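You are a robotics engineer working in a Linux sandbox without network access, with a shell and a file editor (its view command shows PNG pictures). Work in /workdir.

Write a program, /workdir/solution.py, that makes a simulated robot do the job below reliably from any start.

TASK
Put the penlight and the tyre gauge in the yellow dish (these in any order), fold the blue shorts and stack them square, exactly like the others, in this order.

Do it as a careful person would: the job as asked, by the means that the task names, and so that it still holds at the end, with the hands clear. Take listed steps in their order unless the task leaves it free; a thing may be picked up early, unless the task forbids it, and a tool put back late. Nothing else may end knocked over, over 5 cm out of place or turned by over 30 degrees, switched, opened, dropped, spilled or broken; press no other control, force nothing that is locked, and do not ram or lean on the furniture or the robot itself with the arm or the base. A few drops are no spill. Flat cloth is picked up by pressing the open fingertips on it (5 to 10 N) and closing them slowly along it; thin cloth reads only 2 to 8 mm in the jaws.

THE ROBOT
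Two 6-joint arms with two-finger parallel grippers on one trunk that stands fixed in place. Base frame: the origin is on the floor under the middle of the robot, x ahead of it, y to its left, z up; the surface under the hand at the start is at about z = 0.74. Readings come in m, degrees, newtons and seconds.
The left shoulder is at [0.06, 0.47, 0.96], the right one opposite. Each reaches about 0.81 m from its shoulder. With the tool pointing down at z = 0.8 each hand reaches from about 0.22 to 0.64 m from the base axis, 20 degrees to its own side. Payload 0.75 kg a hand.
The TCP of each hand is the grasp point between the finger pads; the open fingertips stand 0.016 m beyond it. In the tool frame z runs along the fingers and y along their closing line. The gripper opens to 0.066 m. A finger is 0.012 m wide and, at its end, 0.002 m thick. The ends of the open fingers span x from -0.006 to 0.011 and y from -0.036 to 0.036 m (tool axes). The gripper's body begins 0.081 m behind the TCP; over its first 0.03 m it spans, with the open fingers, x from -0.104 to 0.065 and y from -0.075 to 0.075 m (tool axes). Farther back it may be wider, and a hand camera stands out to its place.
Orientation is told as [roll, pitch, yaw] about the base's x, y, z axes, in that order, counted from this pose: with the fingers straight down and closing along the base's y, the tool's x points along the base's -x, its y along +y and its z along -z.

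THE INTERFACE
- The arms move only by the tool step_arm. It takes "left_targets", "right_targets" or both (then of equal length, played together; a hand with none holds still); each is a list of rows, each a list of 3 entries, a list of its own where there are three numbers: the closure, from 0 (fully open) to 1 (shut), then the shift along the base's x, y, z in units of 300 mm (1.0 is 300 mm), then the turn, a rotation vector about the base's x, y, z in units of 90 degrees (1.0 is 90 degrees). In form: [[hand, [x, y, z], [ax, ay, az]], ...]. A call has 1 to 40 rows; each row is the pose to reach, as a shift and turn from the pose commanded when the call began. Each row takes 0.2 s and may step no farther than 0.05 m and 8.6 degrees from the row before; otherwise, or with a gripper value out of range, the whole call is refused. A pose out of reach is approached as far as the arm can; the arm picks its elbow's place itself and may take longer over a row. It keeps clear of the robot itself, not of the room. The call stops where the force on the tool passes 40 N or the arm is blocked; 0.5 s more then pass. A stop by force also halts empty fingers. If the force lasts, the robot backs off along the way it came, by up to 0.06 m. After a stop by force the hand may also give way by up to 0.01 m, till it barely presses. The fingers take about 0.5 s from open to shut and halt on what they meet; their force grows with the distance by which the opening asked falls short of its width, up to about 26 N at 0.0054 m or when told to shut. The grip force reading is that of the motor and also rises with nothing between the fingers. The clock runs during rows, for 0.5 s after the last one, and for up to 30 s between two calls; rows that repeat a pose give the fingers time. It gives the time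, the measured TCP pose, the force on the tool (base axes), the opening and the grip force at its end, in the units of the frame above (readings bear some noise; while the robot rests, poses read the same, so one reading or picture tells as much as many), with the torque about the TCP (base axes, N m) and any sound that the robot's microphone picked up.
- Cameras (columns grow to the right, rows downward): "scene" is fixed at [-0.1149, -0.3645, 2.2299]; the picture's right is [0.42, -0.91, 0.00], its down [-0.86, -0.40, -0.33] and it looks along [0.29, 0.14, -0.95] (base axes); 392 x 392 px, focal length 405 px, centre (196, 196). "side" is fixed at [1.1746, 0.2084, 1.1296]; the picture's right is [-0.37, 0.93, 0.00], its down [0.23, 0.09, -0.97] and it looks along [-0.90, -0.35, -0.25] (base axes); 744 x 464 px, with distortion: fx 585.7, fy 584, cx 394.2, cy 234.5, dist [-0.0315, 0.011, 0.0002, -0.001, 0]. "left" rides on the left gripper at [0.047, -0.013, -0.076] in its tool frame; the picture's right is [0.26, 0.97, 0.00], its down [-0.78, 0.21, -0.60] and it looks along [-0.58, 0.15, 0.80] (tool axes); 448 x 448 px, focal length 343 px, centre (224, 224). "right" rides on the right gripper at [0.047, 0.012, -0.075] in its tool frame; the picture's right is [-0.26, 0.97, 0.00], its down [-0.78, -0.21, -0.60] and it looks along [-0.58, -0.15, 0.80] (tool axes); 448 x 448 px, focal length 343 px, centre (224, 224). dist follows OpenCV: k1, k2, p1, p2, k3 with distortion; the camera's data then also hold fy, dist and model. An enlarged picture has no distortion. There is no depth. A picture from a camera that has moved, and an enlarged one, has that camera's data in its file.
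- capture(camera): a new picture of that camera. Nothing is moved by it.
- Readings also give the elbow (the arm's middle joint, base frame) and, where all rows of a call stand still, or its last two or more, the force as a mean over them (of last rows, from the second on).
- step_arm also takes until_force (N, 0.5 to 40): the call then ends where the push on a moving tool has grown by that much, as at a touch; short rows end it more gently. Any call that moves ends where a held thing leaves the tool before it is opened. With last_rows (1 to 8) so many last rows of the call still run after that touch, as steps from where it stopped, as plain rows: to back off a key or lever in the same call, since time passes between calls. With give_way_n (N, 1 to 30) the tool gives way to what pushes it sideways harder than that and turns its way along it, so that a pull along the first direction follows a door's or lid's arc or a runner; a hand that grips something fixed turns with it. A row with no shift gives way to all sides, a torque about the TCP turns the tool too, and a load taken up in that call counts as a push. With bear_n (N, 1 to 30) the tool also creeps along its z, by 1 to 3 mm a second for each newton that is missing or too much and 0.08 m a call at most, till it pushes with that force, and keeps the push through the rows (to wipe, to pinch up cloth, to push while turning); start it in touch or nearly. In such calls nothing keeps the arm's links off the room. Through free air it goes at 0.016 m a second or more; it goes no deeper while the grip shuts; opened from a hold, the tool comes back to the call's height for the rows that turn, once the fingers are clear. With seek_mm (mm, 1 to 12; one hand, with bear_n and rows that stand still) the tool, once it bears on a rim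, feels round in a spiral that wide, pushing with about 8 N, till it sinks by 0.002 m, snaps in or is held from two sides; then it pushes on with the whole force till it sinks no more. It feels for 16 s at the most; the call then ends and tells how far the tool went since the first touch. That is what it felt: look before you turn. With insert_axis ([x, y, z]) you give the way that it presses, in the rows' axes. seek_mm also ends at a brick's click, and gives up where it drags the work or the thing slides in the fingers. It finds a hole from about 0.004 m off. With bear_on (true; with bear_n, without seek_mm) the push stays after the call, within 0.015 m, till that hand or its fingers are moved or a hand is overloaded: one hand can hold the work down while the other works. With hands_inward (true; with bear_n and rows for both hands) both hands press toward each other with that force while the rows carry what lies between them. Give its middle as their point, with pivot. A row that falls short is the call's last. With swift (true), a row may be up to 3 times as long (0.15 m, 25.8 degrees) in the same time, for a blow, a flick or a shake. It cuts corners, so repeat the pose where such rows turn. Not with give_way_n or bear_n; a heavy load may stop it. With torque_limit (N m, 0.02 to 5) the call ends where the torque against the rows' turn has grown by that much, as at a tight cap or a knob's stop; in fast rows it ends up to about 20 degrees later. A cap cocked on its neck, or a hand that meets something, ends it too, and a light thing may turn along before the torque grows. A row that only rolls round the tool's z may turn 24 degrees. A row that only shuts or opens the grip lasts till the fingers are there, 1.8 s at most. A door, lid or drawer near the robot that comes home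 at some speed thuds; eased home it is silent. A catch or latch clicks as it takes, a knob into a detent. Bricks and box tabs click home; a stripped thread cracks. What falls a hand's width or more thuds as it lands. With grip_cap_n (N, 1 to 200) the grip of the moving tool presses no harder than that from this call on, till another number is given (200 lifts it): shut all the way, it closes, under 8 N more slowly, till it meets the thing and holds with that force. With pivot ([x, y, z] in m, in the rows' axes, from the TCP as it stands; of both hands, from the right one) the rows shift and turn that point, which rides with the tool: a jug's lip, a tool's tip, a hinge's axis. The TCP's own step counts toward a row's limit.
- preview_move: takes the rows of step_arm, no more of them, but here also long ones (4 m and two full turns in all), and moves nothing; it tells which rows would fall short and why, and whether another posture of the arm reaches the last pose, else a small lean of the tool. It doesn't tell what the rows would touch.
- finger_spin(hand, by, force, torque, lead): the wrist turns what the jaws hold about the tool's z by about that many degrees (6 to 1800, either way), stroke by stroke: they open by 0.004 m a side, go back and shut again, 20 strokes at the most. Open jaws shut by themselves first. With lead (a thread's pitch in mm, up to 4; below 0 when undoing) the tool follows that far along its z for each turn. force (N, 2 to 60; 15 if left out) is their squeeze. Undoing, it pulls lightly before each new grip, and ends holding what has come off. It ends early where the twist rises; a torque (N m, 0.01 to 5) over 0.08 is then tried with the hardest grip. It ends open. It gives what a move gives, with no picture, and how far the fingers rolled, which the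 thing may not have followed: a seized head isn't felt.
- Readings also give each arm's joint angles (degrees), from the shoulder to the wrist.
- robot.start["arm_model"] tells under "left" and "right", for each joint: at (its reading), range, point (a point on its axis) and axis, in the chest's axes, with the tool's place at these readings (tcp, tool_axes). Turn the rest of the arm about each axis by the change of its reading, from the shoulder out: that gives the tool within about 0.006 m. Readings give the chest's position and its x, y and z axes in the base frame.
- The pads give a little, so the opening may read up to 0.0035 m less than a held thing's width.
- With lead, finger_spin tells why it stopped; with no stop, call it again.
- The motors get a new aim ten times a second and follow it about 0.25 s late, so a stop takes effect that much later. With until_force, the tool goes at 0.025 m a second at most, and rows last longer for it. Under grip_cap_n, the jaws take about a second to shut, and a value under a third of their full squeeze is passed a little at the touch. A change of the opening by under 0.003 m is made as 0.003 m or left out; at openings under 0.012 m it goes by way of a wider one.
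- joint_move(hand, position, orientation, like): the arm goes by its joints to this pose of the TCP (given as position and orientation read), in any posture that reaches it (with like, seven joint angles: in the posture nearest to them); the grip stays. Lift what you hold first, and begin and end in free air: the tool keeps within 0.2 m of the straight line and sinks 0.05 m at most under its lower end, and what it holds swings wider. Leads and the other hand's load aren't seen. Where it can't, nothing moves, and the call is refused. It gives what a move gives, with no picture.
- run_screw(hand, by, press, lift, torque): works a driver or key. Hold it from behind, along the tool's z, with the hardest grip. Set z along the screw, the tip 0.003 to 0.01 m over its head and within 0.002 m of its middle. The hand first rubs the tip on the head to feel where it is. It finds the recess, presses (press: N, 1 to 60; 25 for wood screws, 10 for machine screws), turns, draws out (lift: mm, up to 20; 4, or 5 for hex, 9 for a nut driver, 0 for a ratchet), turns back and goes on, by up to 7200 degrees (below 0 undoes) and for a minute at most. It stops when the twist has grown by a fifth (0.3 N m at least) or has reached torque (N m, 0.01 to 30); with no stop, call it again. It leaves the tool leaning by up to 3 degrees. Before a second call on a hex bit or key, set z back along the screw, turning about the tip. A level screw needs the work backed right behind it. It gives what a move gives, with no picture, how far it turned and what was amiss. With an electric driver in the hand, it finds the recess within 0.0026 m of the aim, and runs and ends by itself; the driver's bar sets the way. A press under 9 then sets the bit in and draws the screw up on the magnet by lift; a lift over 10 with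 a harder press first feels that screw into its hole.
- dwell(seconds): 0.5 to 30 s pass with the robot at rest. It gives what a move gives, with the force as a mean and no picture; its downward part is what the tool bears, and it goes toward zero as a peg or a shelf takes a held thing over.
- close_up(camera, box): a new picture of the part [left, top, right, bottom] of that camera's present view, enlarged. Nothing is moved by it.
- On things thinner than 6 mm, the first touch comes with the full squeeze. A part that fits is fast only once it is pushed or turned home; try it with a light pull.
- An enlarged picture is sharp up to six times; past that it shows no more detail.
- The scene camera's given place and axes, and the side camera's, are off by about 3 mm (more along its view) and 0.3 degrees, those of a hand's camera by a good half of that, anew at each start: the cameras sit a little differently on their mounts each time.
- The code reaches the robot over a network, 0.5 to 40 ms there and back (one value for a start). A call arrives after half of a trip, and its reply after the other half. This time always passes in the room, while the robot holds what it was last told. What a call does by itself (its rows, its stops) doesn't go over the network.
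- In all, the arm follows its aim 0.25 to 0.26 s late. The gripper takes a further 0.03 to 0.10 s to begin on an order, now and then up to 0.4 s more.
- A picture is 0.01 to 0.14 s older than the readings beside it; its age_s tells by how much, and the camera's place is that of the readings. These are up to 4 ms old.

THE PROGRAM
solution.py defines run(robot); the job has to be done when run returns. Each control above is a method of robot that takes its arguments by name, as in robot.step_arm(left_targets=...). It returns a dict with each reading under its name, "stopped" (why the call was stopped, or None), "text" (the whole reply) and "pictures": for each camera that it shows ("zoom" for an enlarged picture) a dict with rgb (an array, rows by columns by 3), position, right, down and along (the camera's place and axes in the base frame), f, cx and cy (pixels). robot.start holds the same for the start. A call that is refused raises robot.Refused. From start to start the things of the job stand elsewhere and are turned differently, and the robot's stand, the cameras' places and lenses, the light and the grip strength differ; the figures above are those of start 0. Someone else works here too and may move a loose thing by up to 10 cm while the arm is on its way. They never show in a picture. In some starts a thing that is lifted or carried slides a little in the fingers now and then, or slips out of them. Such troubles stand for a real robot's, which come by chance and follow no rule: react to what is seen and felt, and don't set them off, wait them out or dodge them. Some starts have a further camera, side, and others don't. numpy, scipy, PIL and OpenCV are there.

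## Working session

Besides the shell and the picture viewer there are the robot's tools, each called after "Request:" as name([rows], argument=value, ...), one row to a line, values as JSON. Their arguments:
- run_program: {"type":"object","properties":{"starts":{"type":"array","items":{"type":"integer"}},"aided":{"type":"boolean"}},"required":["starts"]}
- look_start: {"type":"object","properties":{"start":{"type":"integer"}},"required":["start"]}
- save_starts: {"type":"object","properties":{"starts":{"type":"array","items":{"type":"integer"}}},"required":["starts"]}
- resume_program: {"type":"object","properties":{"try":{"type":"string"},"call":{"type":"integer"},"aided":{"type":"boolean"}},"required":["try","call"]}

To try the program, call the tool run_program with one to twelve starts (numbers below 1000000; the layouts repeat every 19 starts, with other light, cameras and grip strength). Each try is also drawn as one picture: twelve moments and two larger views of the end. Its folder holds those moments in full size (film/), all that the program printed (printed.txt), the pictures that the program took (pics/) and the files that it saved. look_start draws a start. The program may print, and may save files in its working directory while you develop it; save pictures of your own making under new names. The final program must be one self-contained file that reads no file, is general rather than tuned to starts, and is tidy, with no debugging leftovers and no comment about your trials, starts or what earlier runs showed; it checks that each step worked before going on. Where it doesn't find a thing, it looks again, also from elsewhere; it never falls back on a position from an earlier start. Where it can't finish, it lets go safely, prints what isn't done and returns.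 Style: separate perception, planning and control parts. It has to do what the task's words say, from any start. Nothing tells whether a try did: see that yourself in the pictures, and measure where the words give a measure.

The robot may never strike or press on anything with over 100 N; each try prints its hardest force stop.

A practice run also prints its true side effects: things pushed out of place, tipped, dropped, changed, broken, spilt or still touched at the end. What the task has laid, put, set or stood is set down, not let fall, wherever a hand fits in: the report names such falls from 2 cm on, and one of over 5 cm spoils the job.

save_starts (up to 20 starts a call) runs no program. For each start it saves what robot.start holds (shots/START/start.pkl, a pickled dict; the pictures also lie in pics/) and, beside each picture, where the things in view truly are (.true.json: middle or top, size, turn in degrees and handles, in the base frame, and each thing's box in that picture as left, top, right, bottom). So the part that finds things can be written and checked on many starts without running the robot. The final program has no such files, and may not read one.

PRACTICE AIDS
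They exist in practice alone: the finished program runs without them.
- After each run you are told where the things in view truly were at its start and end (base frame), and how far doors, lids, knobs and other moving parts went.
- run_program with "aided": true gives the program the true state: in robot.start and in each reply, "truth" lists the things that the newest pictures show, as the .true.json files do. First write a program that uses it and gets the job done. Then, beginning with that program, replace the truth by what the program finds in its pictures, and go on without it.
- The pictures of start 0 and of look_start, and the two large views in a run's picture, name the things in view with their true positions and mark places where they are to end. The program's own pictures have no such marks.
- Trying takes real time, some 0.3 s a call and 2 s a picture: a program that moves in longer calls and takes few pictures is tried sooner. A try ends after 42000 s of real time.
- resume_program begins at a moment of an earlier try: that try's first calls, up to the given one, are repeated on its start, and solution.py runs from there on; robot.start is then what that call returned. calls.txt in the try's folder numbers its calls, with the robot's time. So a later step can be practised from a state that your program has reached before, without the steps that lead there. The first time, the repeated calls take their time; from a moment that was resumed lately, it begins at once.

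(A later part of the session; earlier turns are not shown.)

```bash
cd /workdir && ls -la src dev && cat dev/mk.sh && cat dev/wrap.py && cat dev/dbg.py && cat dev/ids.py && wc -l src/*.py
```

```text
dev:
total 260
drwxr-xr-x  2 agent agent 4096 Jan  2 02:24 .
drwxr-xr-x 11 agent agent 4096 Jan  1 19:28 ..
-rw-r--r--  1 agent agent 3053 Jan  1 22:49 dbg.py
-rw-r--r--  1 agent agent  944 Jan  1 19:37 ds_c.py
-rw-r--r--  1 agent agent  667 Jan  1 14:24 e1.py
-rw-r--r--  1 agent agent 1323 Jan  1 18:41 e10.py
-rw-r--r--  1 agent agent 3225 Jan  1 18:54 e11.py
-rw-r--r--  1 agent agent  418 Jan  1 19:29 e12.py
-rw-r--r--  1 agent agent  705 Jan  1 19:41 e13.py
-rw-r--r--  1 agent agent  667 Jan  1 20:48 e14.py
-rw-r--r--  1 agent agent 1602 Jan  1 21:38 e15.py
-rw-r--r--  1 agent agent 1112 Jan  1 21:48 e16.py
-rw-r--r--  1 agent agent 1141 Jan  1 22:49 e17.py
-rw-r--r--  1 agent agent 1052 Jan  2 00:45 e18.py
-rw-r--r--  1 agent agent  932 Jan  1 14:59 e2.py
-rw-r--r--  1 agent agent  769 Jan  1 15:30 e3.py
-rw-r--r--  1 agent agent 1960 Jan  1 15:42 e4.py
-rw-r--r--  1 agent agent 1466 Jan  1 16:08 e5.py
-rw-r--r--  1 agent agent 2932 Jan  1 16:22 e6.py
-rw-r--r--  1 agent agent 4400 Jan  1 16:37 e7.py
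-rw-r--r--  1 agent agent 5648 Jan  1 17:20 e8.py
-rw-r--r--  1 agent agent 2744 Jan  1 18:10 e9.py
-rw-r--r--  1 agent agent  343 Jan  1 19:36 ed.py
-rw-r--r--  1 agent agent 2242 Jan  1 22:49 fake.py
-rw-r--r--  1 agent agent  498 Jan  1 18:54 ft11.py
-rw-r--r--  1 agent agent  969 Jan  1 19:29 ft12.py
-rw-r--r--  1 agent agent 1527 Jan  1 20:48 ft13.py
-rw-r--r--  1 agent agent 2182 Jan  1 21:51 ft16.py
-rw-r--r--  1 agent agent 2168 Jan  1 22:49 ft17.py
-rw-r--r--  1 agent agent  859 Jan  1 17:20 ft8.py
-rw-r--r--  1 agent agent  318 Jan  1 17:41 ft9.py
-rw-r--r--  1 agent agent  204 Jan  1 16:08 ids.py
-rw-r--r--  1 agent agent 1162 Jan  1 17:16 kin_test.py
-rwxr-xr-x  1 agent agent  223 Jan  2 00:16 lg.sh
-rw-r--r--  1 agent agent 1235 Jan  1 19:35 lib.py
-rw-r--r--  1 agent agent 9995 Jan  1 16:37 lib0.py
-rw-r--r--  1 agent agent  864 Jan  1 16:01 mark.py
-rwxr-xr-x  1 agent agent  191 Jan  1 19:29 mk.sh
-rw-r--r--  1 agent agent 1444 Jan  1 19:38 piles.pkl
-rw-r--r--  1 agent agent  989 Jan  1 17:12 rows.py
-rw-r--r--  1 agent agent 1135 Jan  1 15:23 show.py
-rw-r--r--  1 agent agent 2010 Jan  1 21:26 stages.py
-rw-r--r--  1 agent agent 1108 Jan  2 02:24 t_band.py
-rw-r--r--  1 agent agent  962 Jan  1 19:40 t_c.py
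-rw-r--r--  1 agent agent  724 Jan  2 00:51 t_corner.py
-rw-r--r--  1 agent agent 1394 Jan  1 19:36 t_dish.py
-rw-r--r--  1 agent agent  521 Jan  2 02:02 t_pat.py
-rw-r--r--  1 agent agent  921 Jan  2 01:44 t_pat2.py
-rw-r--r--  1 agent agent  694 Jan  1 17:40 t_pile.py
-rw-r--r--  1 agent agent  632 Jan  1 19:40 t_plan.py
-rw-r--r--  1 agent agent 1058 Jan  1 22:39 t_push.py
-rw-r--r--  1 agent agent  770 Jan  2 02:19 t_stack.py
-rw-r--r--  1 agent agent 1143 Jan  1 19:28 t_things.py
-rw-r--r--  1 agent agent 1671 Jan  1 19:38 t_tow.py
-rw-r--r--  1 agent agent  779 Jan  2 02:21 t_tray.py
-rw-r--r--  1 agent agent  782 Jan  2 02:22 t_waist.py
-rw-r--r--  1 agent agent  484 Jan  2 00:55 t_x.py
-rw-r--r--  1 agent agent 1714 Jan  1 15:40 util.py
-rw-r--r--  1 agent agent  155 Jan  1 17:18 wrap.py

src:
total 120
drwxr-xr-x  2 agent agent  4096 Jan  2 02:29 .
drwxr-xr-x 11 agent agent  4096 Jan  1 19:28 ..
-rw-r--r--  1 agent agent 14446 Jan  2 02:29 a_geometry.py
-rw-r--r--  1 agent agent 14331 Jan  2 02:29 a_plans.py
-rw-r--r--  1 agent agent 11294 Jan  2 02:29 b_perception.py
-rw-r--r--  1 agent agent  6763 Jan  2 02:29 b_qcloth.py
-rw-r--r--  1 agent agent 16675 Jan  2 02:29 c_control.py
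-rw-r--r--  1 agent agent 12479 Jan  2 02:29 d_things.py
-rw-r--r--  1 agent agent 17734 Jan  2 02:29 d_tshorts.py
-rw-r--r--  1 agent agent  3936 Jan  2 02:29 e_job.py
#!/bin/bash
cd /workdir; cat src/a_geometry.py src/a_plans.py src/b_*.py src/c_control.py src/d_*.py dev/dbg.py dev/ids.py dev/$1 dev/wrap.py > solution.py; python3 -m py_compile solution.py

def run(robot):
    import traceback
    try: main(Spy(robot))
    except Exception as e:
        log(traceback.format_exc()); print('ERR',repr(e)[:100])

import time,pickle
np.set_printoptions(precision=3,suppress=True,linewidth=200)
LOG=open('log.txt','w',buffering=1); T0=time.time()
def log(*a): print(*a,file=LOG)
class Spy:
    "robot wrapper that keeps the truth"
    def __init__(s,r): s._r=r; s.start=r.start; s.Refused=r.Refused; s.truth={}; s.keep(r.start); s.n=0; s.last=None
    def keep(s,r):
        for t in sorted(r.get('truth') or [],key=lambda t:t.get('centre',[0,0,0])[2]): s.truth[t['name']]=t
    def __getattr__(s,n):
        def f(**k):
            r=getattr(s._r,n)(**k); s.n+=1
            if n in('capture','close_up'):
                s.keep(r); t=next((t for t in r.get('truth') or [] if t['name']=='blue shorts'),None)
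                log(f'#{s.n} {n} {k.get("camera")}',*(('cloth',np.array(t['own_corners']).round(3).tolist(),'neck',t['neck'],'open',t['lies_open'],'top',t['top_z']) if t and k.get('camera') in('scene',) and t['own_corners']!=s.last else ())); s.last=t['own_corners'] if t and k.get('camera')=='scene' else s.last
            return r
        return f
    def cloth(s):
        t=s.truth['blue shorts']; return (*np.array(t['own_corners']),np.array(t['neck']))
_play=Arms._play
def play(s,rows,options):
    import sys
    ok=_play(s,rows,options); f=sys._getframe(1); names=[]
    while f and len(names)<2:
        if f.f_code.co_name not in('<genexpr>','move','shift','carry','set_closure','play','travel','settle'): names.append(f.f_code.co_name)
        f=f.f_back
    o=f"#{s.robot.n} [{s.readings['clock']:.1f} rt{time.time()-T0:.0f}] {'<'.join(names)}"
    for h in rows[0]: o+=f" | {h[0]} {s.position(h)} e{np.round((s.position(h)-rows[-1][h].position)*1000).astype(int)} F{np.round(s.force(h)).astype(int)} o{s.opening(h)} g{s.grip_force(h):.0f} y{yaw_of(s.axes(h)):.0f} t{np.degrees(np.arccos(min(1,-s.axes(h)[2,2]))):.0f}"
    log(o)
    if not ok:
        for h in rows[0]: log('    joints',h,s.readings.get(h+'_joint angles') or s.readings.get(h+'_joint_angles'))
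    for l in s.readings['text'].split('\n'):
        if not l.startswith(('clock','left_','right_','chest','left joints','right joints','stops so far')): log('    >>',l.replace('out of reach, approached as far as the arm can','OOR')[:130])
    return ok
Arms._play=play
def cover(p,P,r=0.04):
    v=TopView(p,P,r,P[2]); return v.coloured('blue')[np.linalg.norm(v.points-P[:2],axis=-1)<r].mean()

def _show(v):
    if isinstance(v,Box): return f'Box({_show(v.frame)} {v.length:.3f}x{v.width:.3f})'
    if isinstance(v,Frame): return f'F({np.asarray(v.origin)} {v.angle:.1f})'
    if isinstance(v,tuple): return '('+', '.join(map(_show,v))+')'
    if isinstance(v,float): return f'{v:.3f}'
    if isinstance(v,np.ndarray) and v.size>12: return 'arr'
    if isinstance(v,np.ndarray): return str(v.round(3).tolist())
    return str(v)
def spy_on(*names):
    for n in names:
        def w(*a,_f=globals()[n],_n=n,**k):
            v=_f(*a,**k); log('   =',_n,*[x for x in a if isinstance(x,str)],_show(v)); return v
        globals()[n]=w
spy_on('find_thing','refind_dish','find_tray')
IDS={405.3: 0, 307.9: 1, 344.2: 2, 273.0: 3, 291.2: 4, 346.9: 5, 303.9: 6, 283.8: 7, 267.1: 8, 300.0: 9, 302.7: 10, 312.3: 11, 274.3: 12, 330.0: 13, 273.8: 14, 272.1: 15, 279.9: 16, 412.6: 17, 278.9: 18}
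  307 src/a_geometry.py
  281 src/a_plans.py
  226 src/b_perception.py
  132 src/b_qcloth.py
  325 src/c_control.py
  245 src/d_things.py
  318 src/d_tshorts.py
  104 src/e_job.py
 1938 total
```

```bash
cd /workdir && cat src/e_job.py && cat src/d_tshorts.py
```

```text
# ----------------------------------------------------------------------------
# The job as a whole
# ----------------------------------------------------------------------------

class Job:
    """Does the steps in their order, and leaves the pile and the tray where they were."""

    FOLDING_TRIES = 3

    def __init__(self, robot):
        self.failures = (Setback, robot.Refused)
        self.workplace = Workplace(robot)
        self.tidier = Tidier(self.workplace)
        self.tray_home = self.workplace.look_at_tray().frame
        self.pile_home = self.workplace.look_at_pile()
        self.folder = None
        self.pile_fetched = False
        self.stacked = False

    def steps(self):
        return [
            ("the penlight is not in the dish", lambda: self.tidier.put_in_dish("penlight", "tyre gauge")),
            ("the tyre gauge is not in the dish", lambda: self.tidier.put_in_dish("tyre gauge", "penlight")),
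            ("the shorts are not folded and stacked", self.fold_and_stack),
            ("the pile is not back in its place", self.return_pile),
            ("the tray is not back in its place", lambda: self.tidier.slide_tray(self.tray_home.origin)),
            ("the dish does not hold both things at the end", self.check_dish),
        ]

    def attempt(self, step):
        """Does a step, and gives the reason if it fails."""
        try:
            step()
        except self.failures as failure:
            return str(failure)
        return None

    def fold_and_stack(self):
        workplace = self.workplace
        self.tidier.slide_tray(tray_aside(workplace.table, workplace.look_at_tray()))
        dish = workplace.look_for("dish")
        self.folder = Folder(workplace, folding_line(dish))
        aside = pile_aside(workplace.table, workplace.look_at_pile(), dish, self.folder.line)
        self.tidier.slide_pile(aside, 0.03)
        for _ in range(self.FOLDING_TRIES):
            reason = self.attempt(lambda: self.fold_once(stacking_place(workplace.table, dish)))
            if reason is None:
                return
            if self.pile_fetched:
                self.folder.take_off_pile()
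                self.tidier.slide_pile(aside, 0.03)
                self.pile_fetched = False
            self.folder.put_down()
        raise Setback(reason)

    def fold_once(self, stacking_frame):
        folder = self.folder
        folder.take_corner()
        folder.spread_waistband()
        folder.lay_flat()
        folder.halve()
        pack, hold = folder.fold_across()
        self.pile_fetched = True
        self.tidier.slide_pile(stacking_frame, 0.02)
        folder.lay_on_pile(pack, hold)
        folder.square_up()
        self.stacked = True

    def return_pile(self):
        self.workplace.look_at_pile()
        if self.stacked:
            self.tidier.push_stack(self.pile_home)
        else:
            self.tidier.slide_pile(self.pile_home, 0.025)

    def check_dish(self):
        self.tidier.put_in_dish("penlight", "tyre gauge")
        self.tidier.put_in_dish("tyre gauge", "penlight")

    def clear_hands(self):
        """Sets down whatever is still held, and takes the hands away."""
        arms, hands = self.workplace.arms, self.workplace.hands
        for hand in HANDS:
            if arms.aim[hand].closure > 0.94:
                if arms.opening(hand) > 0.001:
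                    point = hands.fingertips(hand)
                    arms.shift({hand: (self.workplace.ground(point) + 0.02 - point[2]) * UP}, step=0.03)
                hands.let_go(hand, 0.02)
        arms.park()


def run(robot):
    try:
        job = Job(robot)
    except (Setback, robot.Refused) as failure:
        print(f"Nothing is done: {failure}.")
        return
    for shortcoming, step in job.steps():
        reason = job.attempt(step)
        job.attempt(job.clear_hands)
        if reason:
            print(f"Not done: {shortcoming} ({reason}).")


# ----------------------------------------------------------------------------
# The job: the shorts
# ----------------------------------------------------------------------------

class Folder:
    """Shakes the shorts out, folds them twice and stacks them."""

    def __init__(self, workplace, line):
        self.workplace = workplace
        self.arms, self.hands, self.cameras = workplace.arms, workplace.hands, workplace.cameras
        self.near, self.front = workplace.table.near, workplace.table.front
        self.line = line
        self.last_let_go = None

    # Shaking out

    def pinch_tip(self, hand, tip, z, inset, line, freedom):
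        """Pinches a corner of the cloth, placed more exactly by the hand's own camera."""
        self.hands.hover({hand: Pinch(at(tip.point + inset * tip.inward, z), line, 0.045, freedom)}, height=0.05)
        seen = tip_near(self.cameras.hand_view(hand, tip.point, 0.07, z + 0.005), tip.point)
        if seen and self.hands.pinch({hand: at(seen.point + inset * tip.inward, z)}, level=False):
            return True
        self.hands.release([hand])
        return False

    def take_corner(self):
        """Takes one end of the waistband in the left hand."""
        for attempt in range(5):
            centre = self.workplace.find_shorts()
            if touches(self.workplace.tray, centre, 0.0):
                self.take_corner_from_tray(by_hand=attempt % 2)
            else:
                self.take_corner_from_table(centre)
            if self.hands.holds_cloth("left"):
                return
        raise Setback("no corner of the shorts is caught")

    def take_corner_from_tray(self, by_hand):
        tray = self.workplace.look_at_tray()
        view = self.cameras.top_view(tray.frame.origin, 0.2, TABLE + 0.012, 0.0012)
        wall = tray.frame.world([(-0.1, tray.width / 2), (0, tray.width / 2)])
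        if by_hand or not view.sample(view.framed, wall).all():
            view = self.workplace.view_by_hand(wall.mean(axis=0), 0.15, TABLE + 0.012)
        cloth = largest_patch(view.coloured("blue"))
        tips = cloth_tips(view, cloth, view.seen, 0.014)
        if tips:
            tip = max(tips, key=lambda tip: tray.frame.local(tip.point) @ (-0.35, 1))
            tip = tip._replace(inward=unit(tray.frame.world((0.02, 0.01)) - tip.point))
            self.pinch_tip("left", tip, TABLE + 0.007, 0.026, tray.frame.angle + 90, 10)

    def take_corner_from_table(self, centre):
        """Tries the likeliest corner that has not just failed; the right hand brings one that the left cannot reach."""
        for tip in waist_corners(*self.workplace.look_at_shorts(centre, 0.4, cell=0.0015)):
            hand = next((hand for hand in HANDS if distance(tip.point, SHOULDER[hand]) < FAR_REACH), None)
            if hand and tip.point[0] > self.near + 0.015 and tip.point[0] > 0.24 and not (
                    self.last_let_go is not None and distance(tip.point, self.last_let_go) < 0.07):
                caught = self.pinch_tip(hand, tip, TABLE + 0.004, 0.017, heading(tip.inward) - 35, 40)
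                if caught and hand == "right":
                    self.put_down()
                self.last_let_go = None if caught else tip.point
                return

    def trail_from_corner(self, twist):
        """Lets the shorts hang from the left hand and draws them sideways onto the table."""
        x = max(0.34, self.near + 0.05)
        start, end = -leftmost_reach(x, 0.63), leftmost_reach(x + 0.13, 0.685) + 0.08
        self.arms.carry(reaching("left", (x, start, TABLE + 0.63), 85, twist), hold=3)
        self.arms.carry(reaching("left", (x, start + 0.02, TABLE + 0.53), 60, twist),
                        reaching("left", (x + 0.01, end, TABLE + 0.285), 0, twist))

    def second_corner(self):
        """The waistband's other end, where it lies free beyond the trailing cloth, or None."""
        hand = self.arms.position("left")
        view = self.cameras.top_view(hand[:2] + (0.08, -0.08), 0.18, TABLE + 0.01, 0.0015)
        tips = [tip for tip in cloth_tips(view, view.coloured("blue"), view.warmth() > 0.4 * self.workplace.warmth)
                if 0.285 < np.linalg.norm(at(tip.point, view.z) - hand) < 0.345 and tip.point[0] > hand[0] + 0.04
                and distance(tip.point, SHOULDER["right"]) < 0.73]
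        return max(tips, key=lambda tip: tip.sharpness, default=None)

    def raise_clear(self, hand):
        """Lifts the cloth straight up from where the hand holds it, and on till it hangs free."""
        arms = self.arms
        start = arms.position(hand)
        arms.carry({hand: (at(start, max(start[2], TABLE + 0.36)), yaw_of(arms.aim[hand].axes))})
        self.hands.tighten([hand])
        arms.carry(reaching(hand, (0.5, (0.25 if hand == "left" else -0.1), TABLE + 0.65), 60))

    def spread_waistband(self):
        """From a hold on one end of the waistband to a taut hold on both."""
        arms, hands = self.arms, self.hands
        self.raise_clear("left")
        for twist in (15, 60, -40, -100, 15, 35):
            if not hands.holds_cloth("left"):
                break
            self.trail_from_corner(twist)
            tip = self.second_corner()
            if tip and self.pinch_tip("right", tip, TABLE + 0.004, 0.017, heading(tip.inward) - 35, 40):
                if self.hang_by_waist():
                    return
                arms.set_closure(["right"], closure_for(0.045))
            arms.park(["right"])
        raise Setback("the waistband is not found")

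    def hang_by_waist(self):
        """Lifts both pinches, and tells whether they are a waistband's width apart."""
        self.arms.carry({hand: ((0.46, 0.14 * SIDE[hand], TABLE + 0.56), -20 * SIDE[hand]) for hand in HANDS})
        span = self.hands.stretch(0.38)
        return 0.29 < span < 0.37 and all(map(self.hands.holds_cloth, HANDS))

    def lay_flat(self):
        """Draws the shorts out on the table, legs first and waist farthest."""
        frame, half = Frame(np.array([0.0, self.line]), 0.0), self.hands.span() / 2
        stations = outward_lay(max(self.near + 0.025, 0.24), room_ahead(frame, half, FAR_REACH + 0.01))
        self.lay(two_handed(frame, half, stations, {"left": -20, "right": 20}))
        self.hands.release(HANDS)

    def lay(self, places):
        """Takes what hangs from both hands to a first place, lets it settle and lays it through the others."""
        for _ in range(3):
            laid = self.arms.carry(places[0], hold=4) and self.arms.carry(*places[1:], step=0.035)
            if not all(map(self.hands.holds_cloth, HANDS)):
                raise Setback("the shorts slip out of the fingers")
            if laid:
                return
        raise Setback("the arms do not get through the laying")

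    # Folding lengthwise

    def take_hems(self):
        """Pinches the inner corners of both legs together, first closing the gap between them."""
        arms, hands = self.arms, self.hands
        view, cloth = self.workplace.look_at_shorts((self.front + 0.2, self.line), z=TABLE + 0.005)
        corners = inner_hem_corners(view, cloth, Frame(np.array([self.front + 0.05, self.line]), 180.0))
        if corners is None:
            raise Setback("the shorts do not lie flat")
        for _ in range(6):
            middle = corners.mean(axis=0)
            skew = np.clip(np.degrees(np.arctan2(corners[0, 0] - corners[1, 0], 0.06)), -30, 30)
            hands.hover({"right": Pinch(at(middle + (0.018, 0), TABLE + 0.004), 90 + skew, FULL_OPENING, 10)}, 90, height=0.06)
            view = self.cameras.hand_view("right", middle, 0.1, TABLE + 0.005)
            seen = inner_hem_corners(view, view.coloured("blue"), Frame(middle, 180.0))
            corners = corners if seen is None else seen
            if distance(corners.mean(axis=0), middle) > 0.025:
                continue
            gap = corners[1, 1] - corners[0, 1]
            point = {"right": at(corners.mean(axis=0) + (0.018, 0), TABLE + 0.004)}
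            if gap > 0.022:
                hands.press(point, level=True)
                arms.set_closure(["right"], closure_for(max(FULL_OPENING + 0.008 - gap, 0.025)))
                arms.settle({"right": hands.tool_place("right", point["right"]) + 0.04 * UP}, 0.02)
                corners = corners.mean(axis=0) + [(0, -0.004), (0, 0.004)]
            elif hands.pinch(point, 0.003, lift=0.04):
                return
            else:
                hands.put_back(point, {"right": closure_for(0.05)})
        raise Setback("the legs' ends are not caught")

    def draw_waist_near(self):
        """Raises the hems until the waistband's middle has come within the left hand's reach."""
        yaw = yaw_of(self.arms.aim["right"].axes)
        for height in (0.17, 0.22, 0.27):
            self.arms.carry({"right": ((0.24, self.line + 0.02, TABLE + height), yaw)}, step=0.03)
            waist = far_edge(*self.workplace.look_at_shorts((0.5, self.line), 0.3, TABLE + 0.005))
            if distance(waist.origin, SHOULDER["left"]) < FAR_REACH - 0.01:
                break
        if abs(waist.angle) > 25 or not self.hands.holds_cloth("right"):
            raise Setback("only one leg is held")
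        return waist

    def take_waist_middle(self, waist):
        point = at(waist.world((-0.03, 0)), TABLE + 0.004)
        self.hands.hover({"left": Pinch(point, waist.angle + 90, 0.045, 20)}, 90, height=0.06)
        if not self.hands.pinch({"left": point}, 0.0038, {"left": -0.01 * direction(waist.angle)}):
            raise Setback("the waistband's middle is not caught")

    def halve(self):
        """Lifts the flat shorts by their centre line and lays them down doubled, across the table."""
        arms, hands = self.arms, self.hands
        self.take_hems()
        self.take_waist_middle(self.draw_waist_near())
        yaws = {hand: wrapped(yaw_of(arms.aim[hand].axes) + 90) for hand in HANDS}
        lay = Frame(np.array([max(self.near + 0.035, 0.275), 0.0]), 0.0)
        arms.carry(*(two_handed(Frame(np.array([x, self.line]), angle), half, [(0, height)], yaws)[0]
                     for x, angle, half, height in ((0.41, -70, 0.16, 0.27), (0.44, -35, 0.18, 0.33), (0.5, 0, 0.19, 0.37))))
        half = hands.stretch(0.45) / 2
        self.lay(two_handed(lay, half, inward_lay(0.285, min(0.455, room_ahead(lay, half, 0.745))), yaws))
        hands.release(HANDS)

    # Folding across

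    def take_cross_fold(self):
        """Pinches all layers of the halved shorts at both ends of the second fold."""
        view, cloth = self.workplace.look_at_shorts((self.front + 0.13, 0.0))
        strip, misfit = measure_strip(view, cloth)
        if misfit > 0.014:
            raise Setback("the shorts are not halved neatly")
        along, slant = cross_fold({along: strip_edge(view, cloth, strip, along, 1) for along in (0.36, 0.4, 0.44)})
        points = {}
        for hand, inset in (("left", 0.026), ("right", 0.043)):
            across = strip_edge(view, cloth, strip, along, -SIDE[hand]) + SIDE[hand] * inset
            points[hand] = at(strip.world((along + slant * (across - 0.135), across)), TABLE + 0.007)
        line = frame_between(points).angle
        self.hands.hover({hand: Pinch(points[hand], line, 0.056, 60) for hand in HANDS}, -90, height=0.05)
        if not self.hands.pinch(points, 0.004, {hand: -0.012 * SIDE[hand] * left_of(direction(line)) for hand in HANDS}, 0.07):
            raise Setback("the cross fold is not caught")

    def held_line(self):
        """The frame between the hands, half their distance, and their yaws in that frame."""
        frame = frame_between({hand: self.hands.fingertips(hand) for hand in HANDS})
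        return frame, self.hands.span() / 2, {hand: yaw_of(self.arms.aim[hand].axes) - frame.angle for hand in HANDS}

    def fold_across(self):
        """Lifts the halved shorts by the cross fold, lays them down and slides them aside; the left hand keeps its hold."""
        arms, hands = self.arms, self.hands
        self.take_cross_fold()
        held, half, yaws = self.held_line()
        arms.carry(*(two_handed(Frame(held.origin + (ahead, 0), angle), half, [(0, height)], yaws)[0]
                     for ahead, angle, height in ((0, 90, 0.2), (0.015, 75, 0.31), (0.045, 45, 0.33), (0.09, 0, 0.34))))
        half = hands.stretch(0.26) / 2
        lay = Frame(np.array([self.front + 0.04, 0.02]), 0.0)
        self.lay(two_handed(lay, half, doubled_lay(min(0.435, room_ahead(lay, half, 0.745))), yaws))
        aside = Frame(np.array([max(self.near + 0.05, 0.265), 0.31 - half]), 5.0)
        arms.carry(*two_handed(aside, half, [(0, 0.03)], yaws), step=0.03)
        hold = hands.fingertips("right")
        hands.release(["right"])
        return self.check_pack(aside, hold)

    def check_pack(self, aside, hold):
        """The rectangle round the folded shorts, and where the right hand can take them again."""
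        view, cloth = self.workplace.look_at_shorts(aside.world((0.1, 0)), 0.26, TABLE + 0.015, 0.0015)
        arm = (view.warmth() < 0.4 * self.workplace.warmth) & ~view.coloured("blue") & self.workplace.on_table(view)
        pack, misfit = measure_pack(view, cloth, view.grown(view.grown(arm, -0.004), 0.006), aside.angle)
        if misfit > 0.014 or not (0.25 < pack.length < 0.315 and 0.275 < pack.width < 0.34):
            raise Setback("the shorts are not folded neatly")
        edge = edge_point(view, cloth, pack.frame, pack.frame.local(hold) + (0.03, 0), 180)
        return pack, edge + 0.016 * direction(pack.frame.angle)

    # Stacking

    def lay_on_pile(self, pack, hold):
        arms, hands, pile = self.arms, self.hands, self.workplace.pile
        ahead, point = direction(pack.frame.angle), at(hold, TABLE + 0.008)
        left = hands.fingertips("left")
        hands.hover({"right": Pinch(point, pack.frame.angle, 0.056, 35)}, height=0.05)
        if not hands.pinch({"right": point}, 0.0042, {"right": 0.005 * ahead}):
            raise Setback("the folded shorts are not caught")
        lay = frame_between({hand: pile.world(STACK.frame.world(pack.frame.local(place)))
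                             for hand, place in (("left", left), ("right", hold + 0.01 * ahead))})
        held, half, yaws = self.held_line()
        arms.carry(*two_handed(held, half, [(0.02, 0.1), (0.05, 0.25), (0.05, 0.34)], yaws))
        arms.carry(*two_handed(lay, half, [(0.2, 0.37)], yaws))
        half = hands.stretch(0.26) / 2
        places = two_handed(lay, half, doubled_lay(min(0.39, room_ahead(lay, half, 0.745))), yaws, PILE_TOP)
        self.lay(places)
        arms.settle({hand: place[0] for hand, place in places[-1].items()}, 0.005)
        hands.release(HANDS)

    def look_at_overhang(self):
        """The points of the stacked shorts that show beside the pile, in its frame."""
        self.arms.park()
        pile = self.workplace.pile
        view = self.cameras.top_view(pile.world(PILE_MIDDLE), 0.27, PILE_TOP + 0.012, 0.0015)
        beside = view.grown(view.grown(self.workplace.beside_pile(view), -0.002), 0.002)
        return pile.local(view.points[beside & ~ndimage.binary_erosion(beside)])

    def square_up(self):
        """Drags the stacked shorts a little with a fingertip until nothing stands out."""
        pile, points = self.workplace.pile, self.look_at_overhang()
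        for _ in range(3):
            if not 0.011 < overhang(points) < 0.05:
                break
            self.hands.drag("right", [at(pile.world(point), PILE_TOP + 0.012) for point in plan_squaring(points[::3])])
            points = self.look_at_overhang()
        if overhang(points) > 0.02:
            raise Setback("the shorts do not lie square on the pile")

    # Starting over

    def gather(self):
        """Leaves the cloth in one hand at most, and tells which."""
        arms, hands = self.arms, self.hands
        holding = [hand for hand in HANDS if hands.holds_cloth(hand)]
        for hand in HANDS:
            if hand not in holding[:1] and distance(arms.aim[hand].position, SHOULDER[hand]) > 0.28:
                hands.release([hand])
        arms.park()
        return holding[0] if holding else None

    def take_off_pile(self):
        """Moves the shorts from the pile's top, or from near it, to the left, and keeps hold of them."""
        if self.gather() == "right":
            self.put_down()
        if not self.hands.holds_cloth("left"):
            try:
                point = at(self.workplace.find_shorts(), TABLE + 0.006)
            except Setback:
                point = at(self.workplace.pile.world((0.09, -0.07)), PILE_TOP + 0.008)
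            self.hands.hover({"left": Pinch(point, 0.0, 0.045, 90)}, height=0.08)
            if not self.hands.pinch({"left": point}, level=False):
                raise Setback("the shorts do not come off the pile")
        self.raise_clear("left")
        self.arms.carry(*(reaching("left", (self.front + 0.13, y, TABLE + height), lean)
                          for y, height, lean in ((0.22, 0.6, 60), (0.3, 0.05, 0))))

    def put_down(self):
        """Trails what is held across the middle of the table and lets go of it there."""
        hand = self.gather()
        if hand:
            x = max(0.37, self.near + 0.11)
            reach = leftmost_reach(x, 0.65)
            start, end = (-reach, 0.33) if hand == "left" else (self.line - 0.12, reach + 0.03)
            self.raise_clear(hand)
            self.arms.carry(reaching(hand, (x, start, TABLE + 0.62), 80), hold=3)
            self.arms.carry(reaching(hand, (x, start + 0.04, TABLE + 0.46), 50), reaching(hand, (x, end, TABLE + 0.05), 0))
            self.last_let_go = self.hands.fingertips(hand)
            self.hands.release([hand])
```

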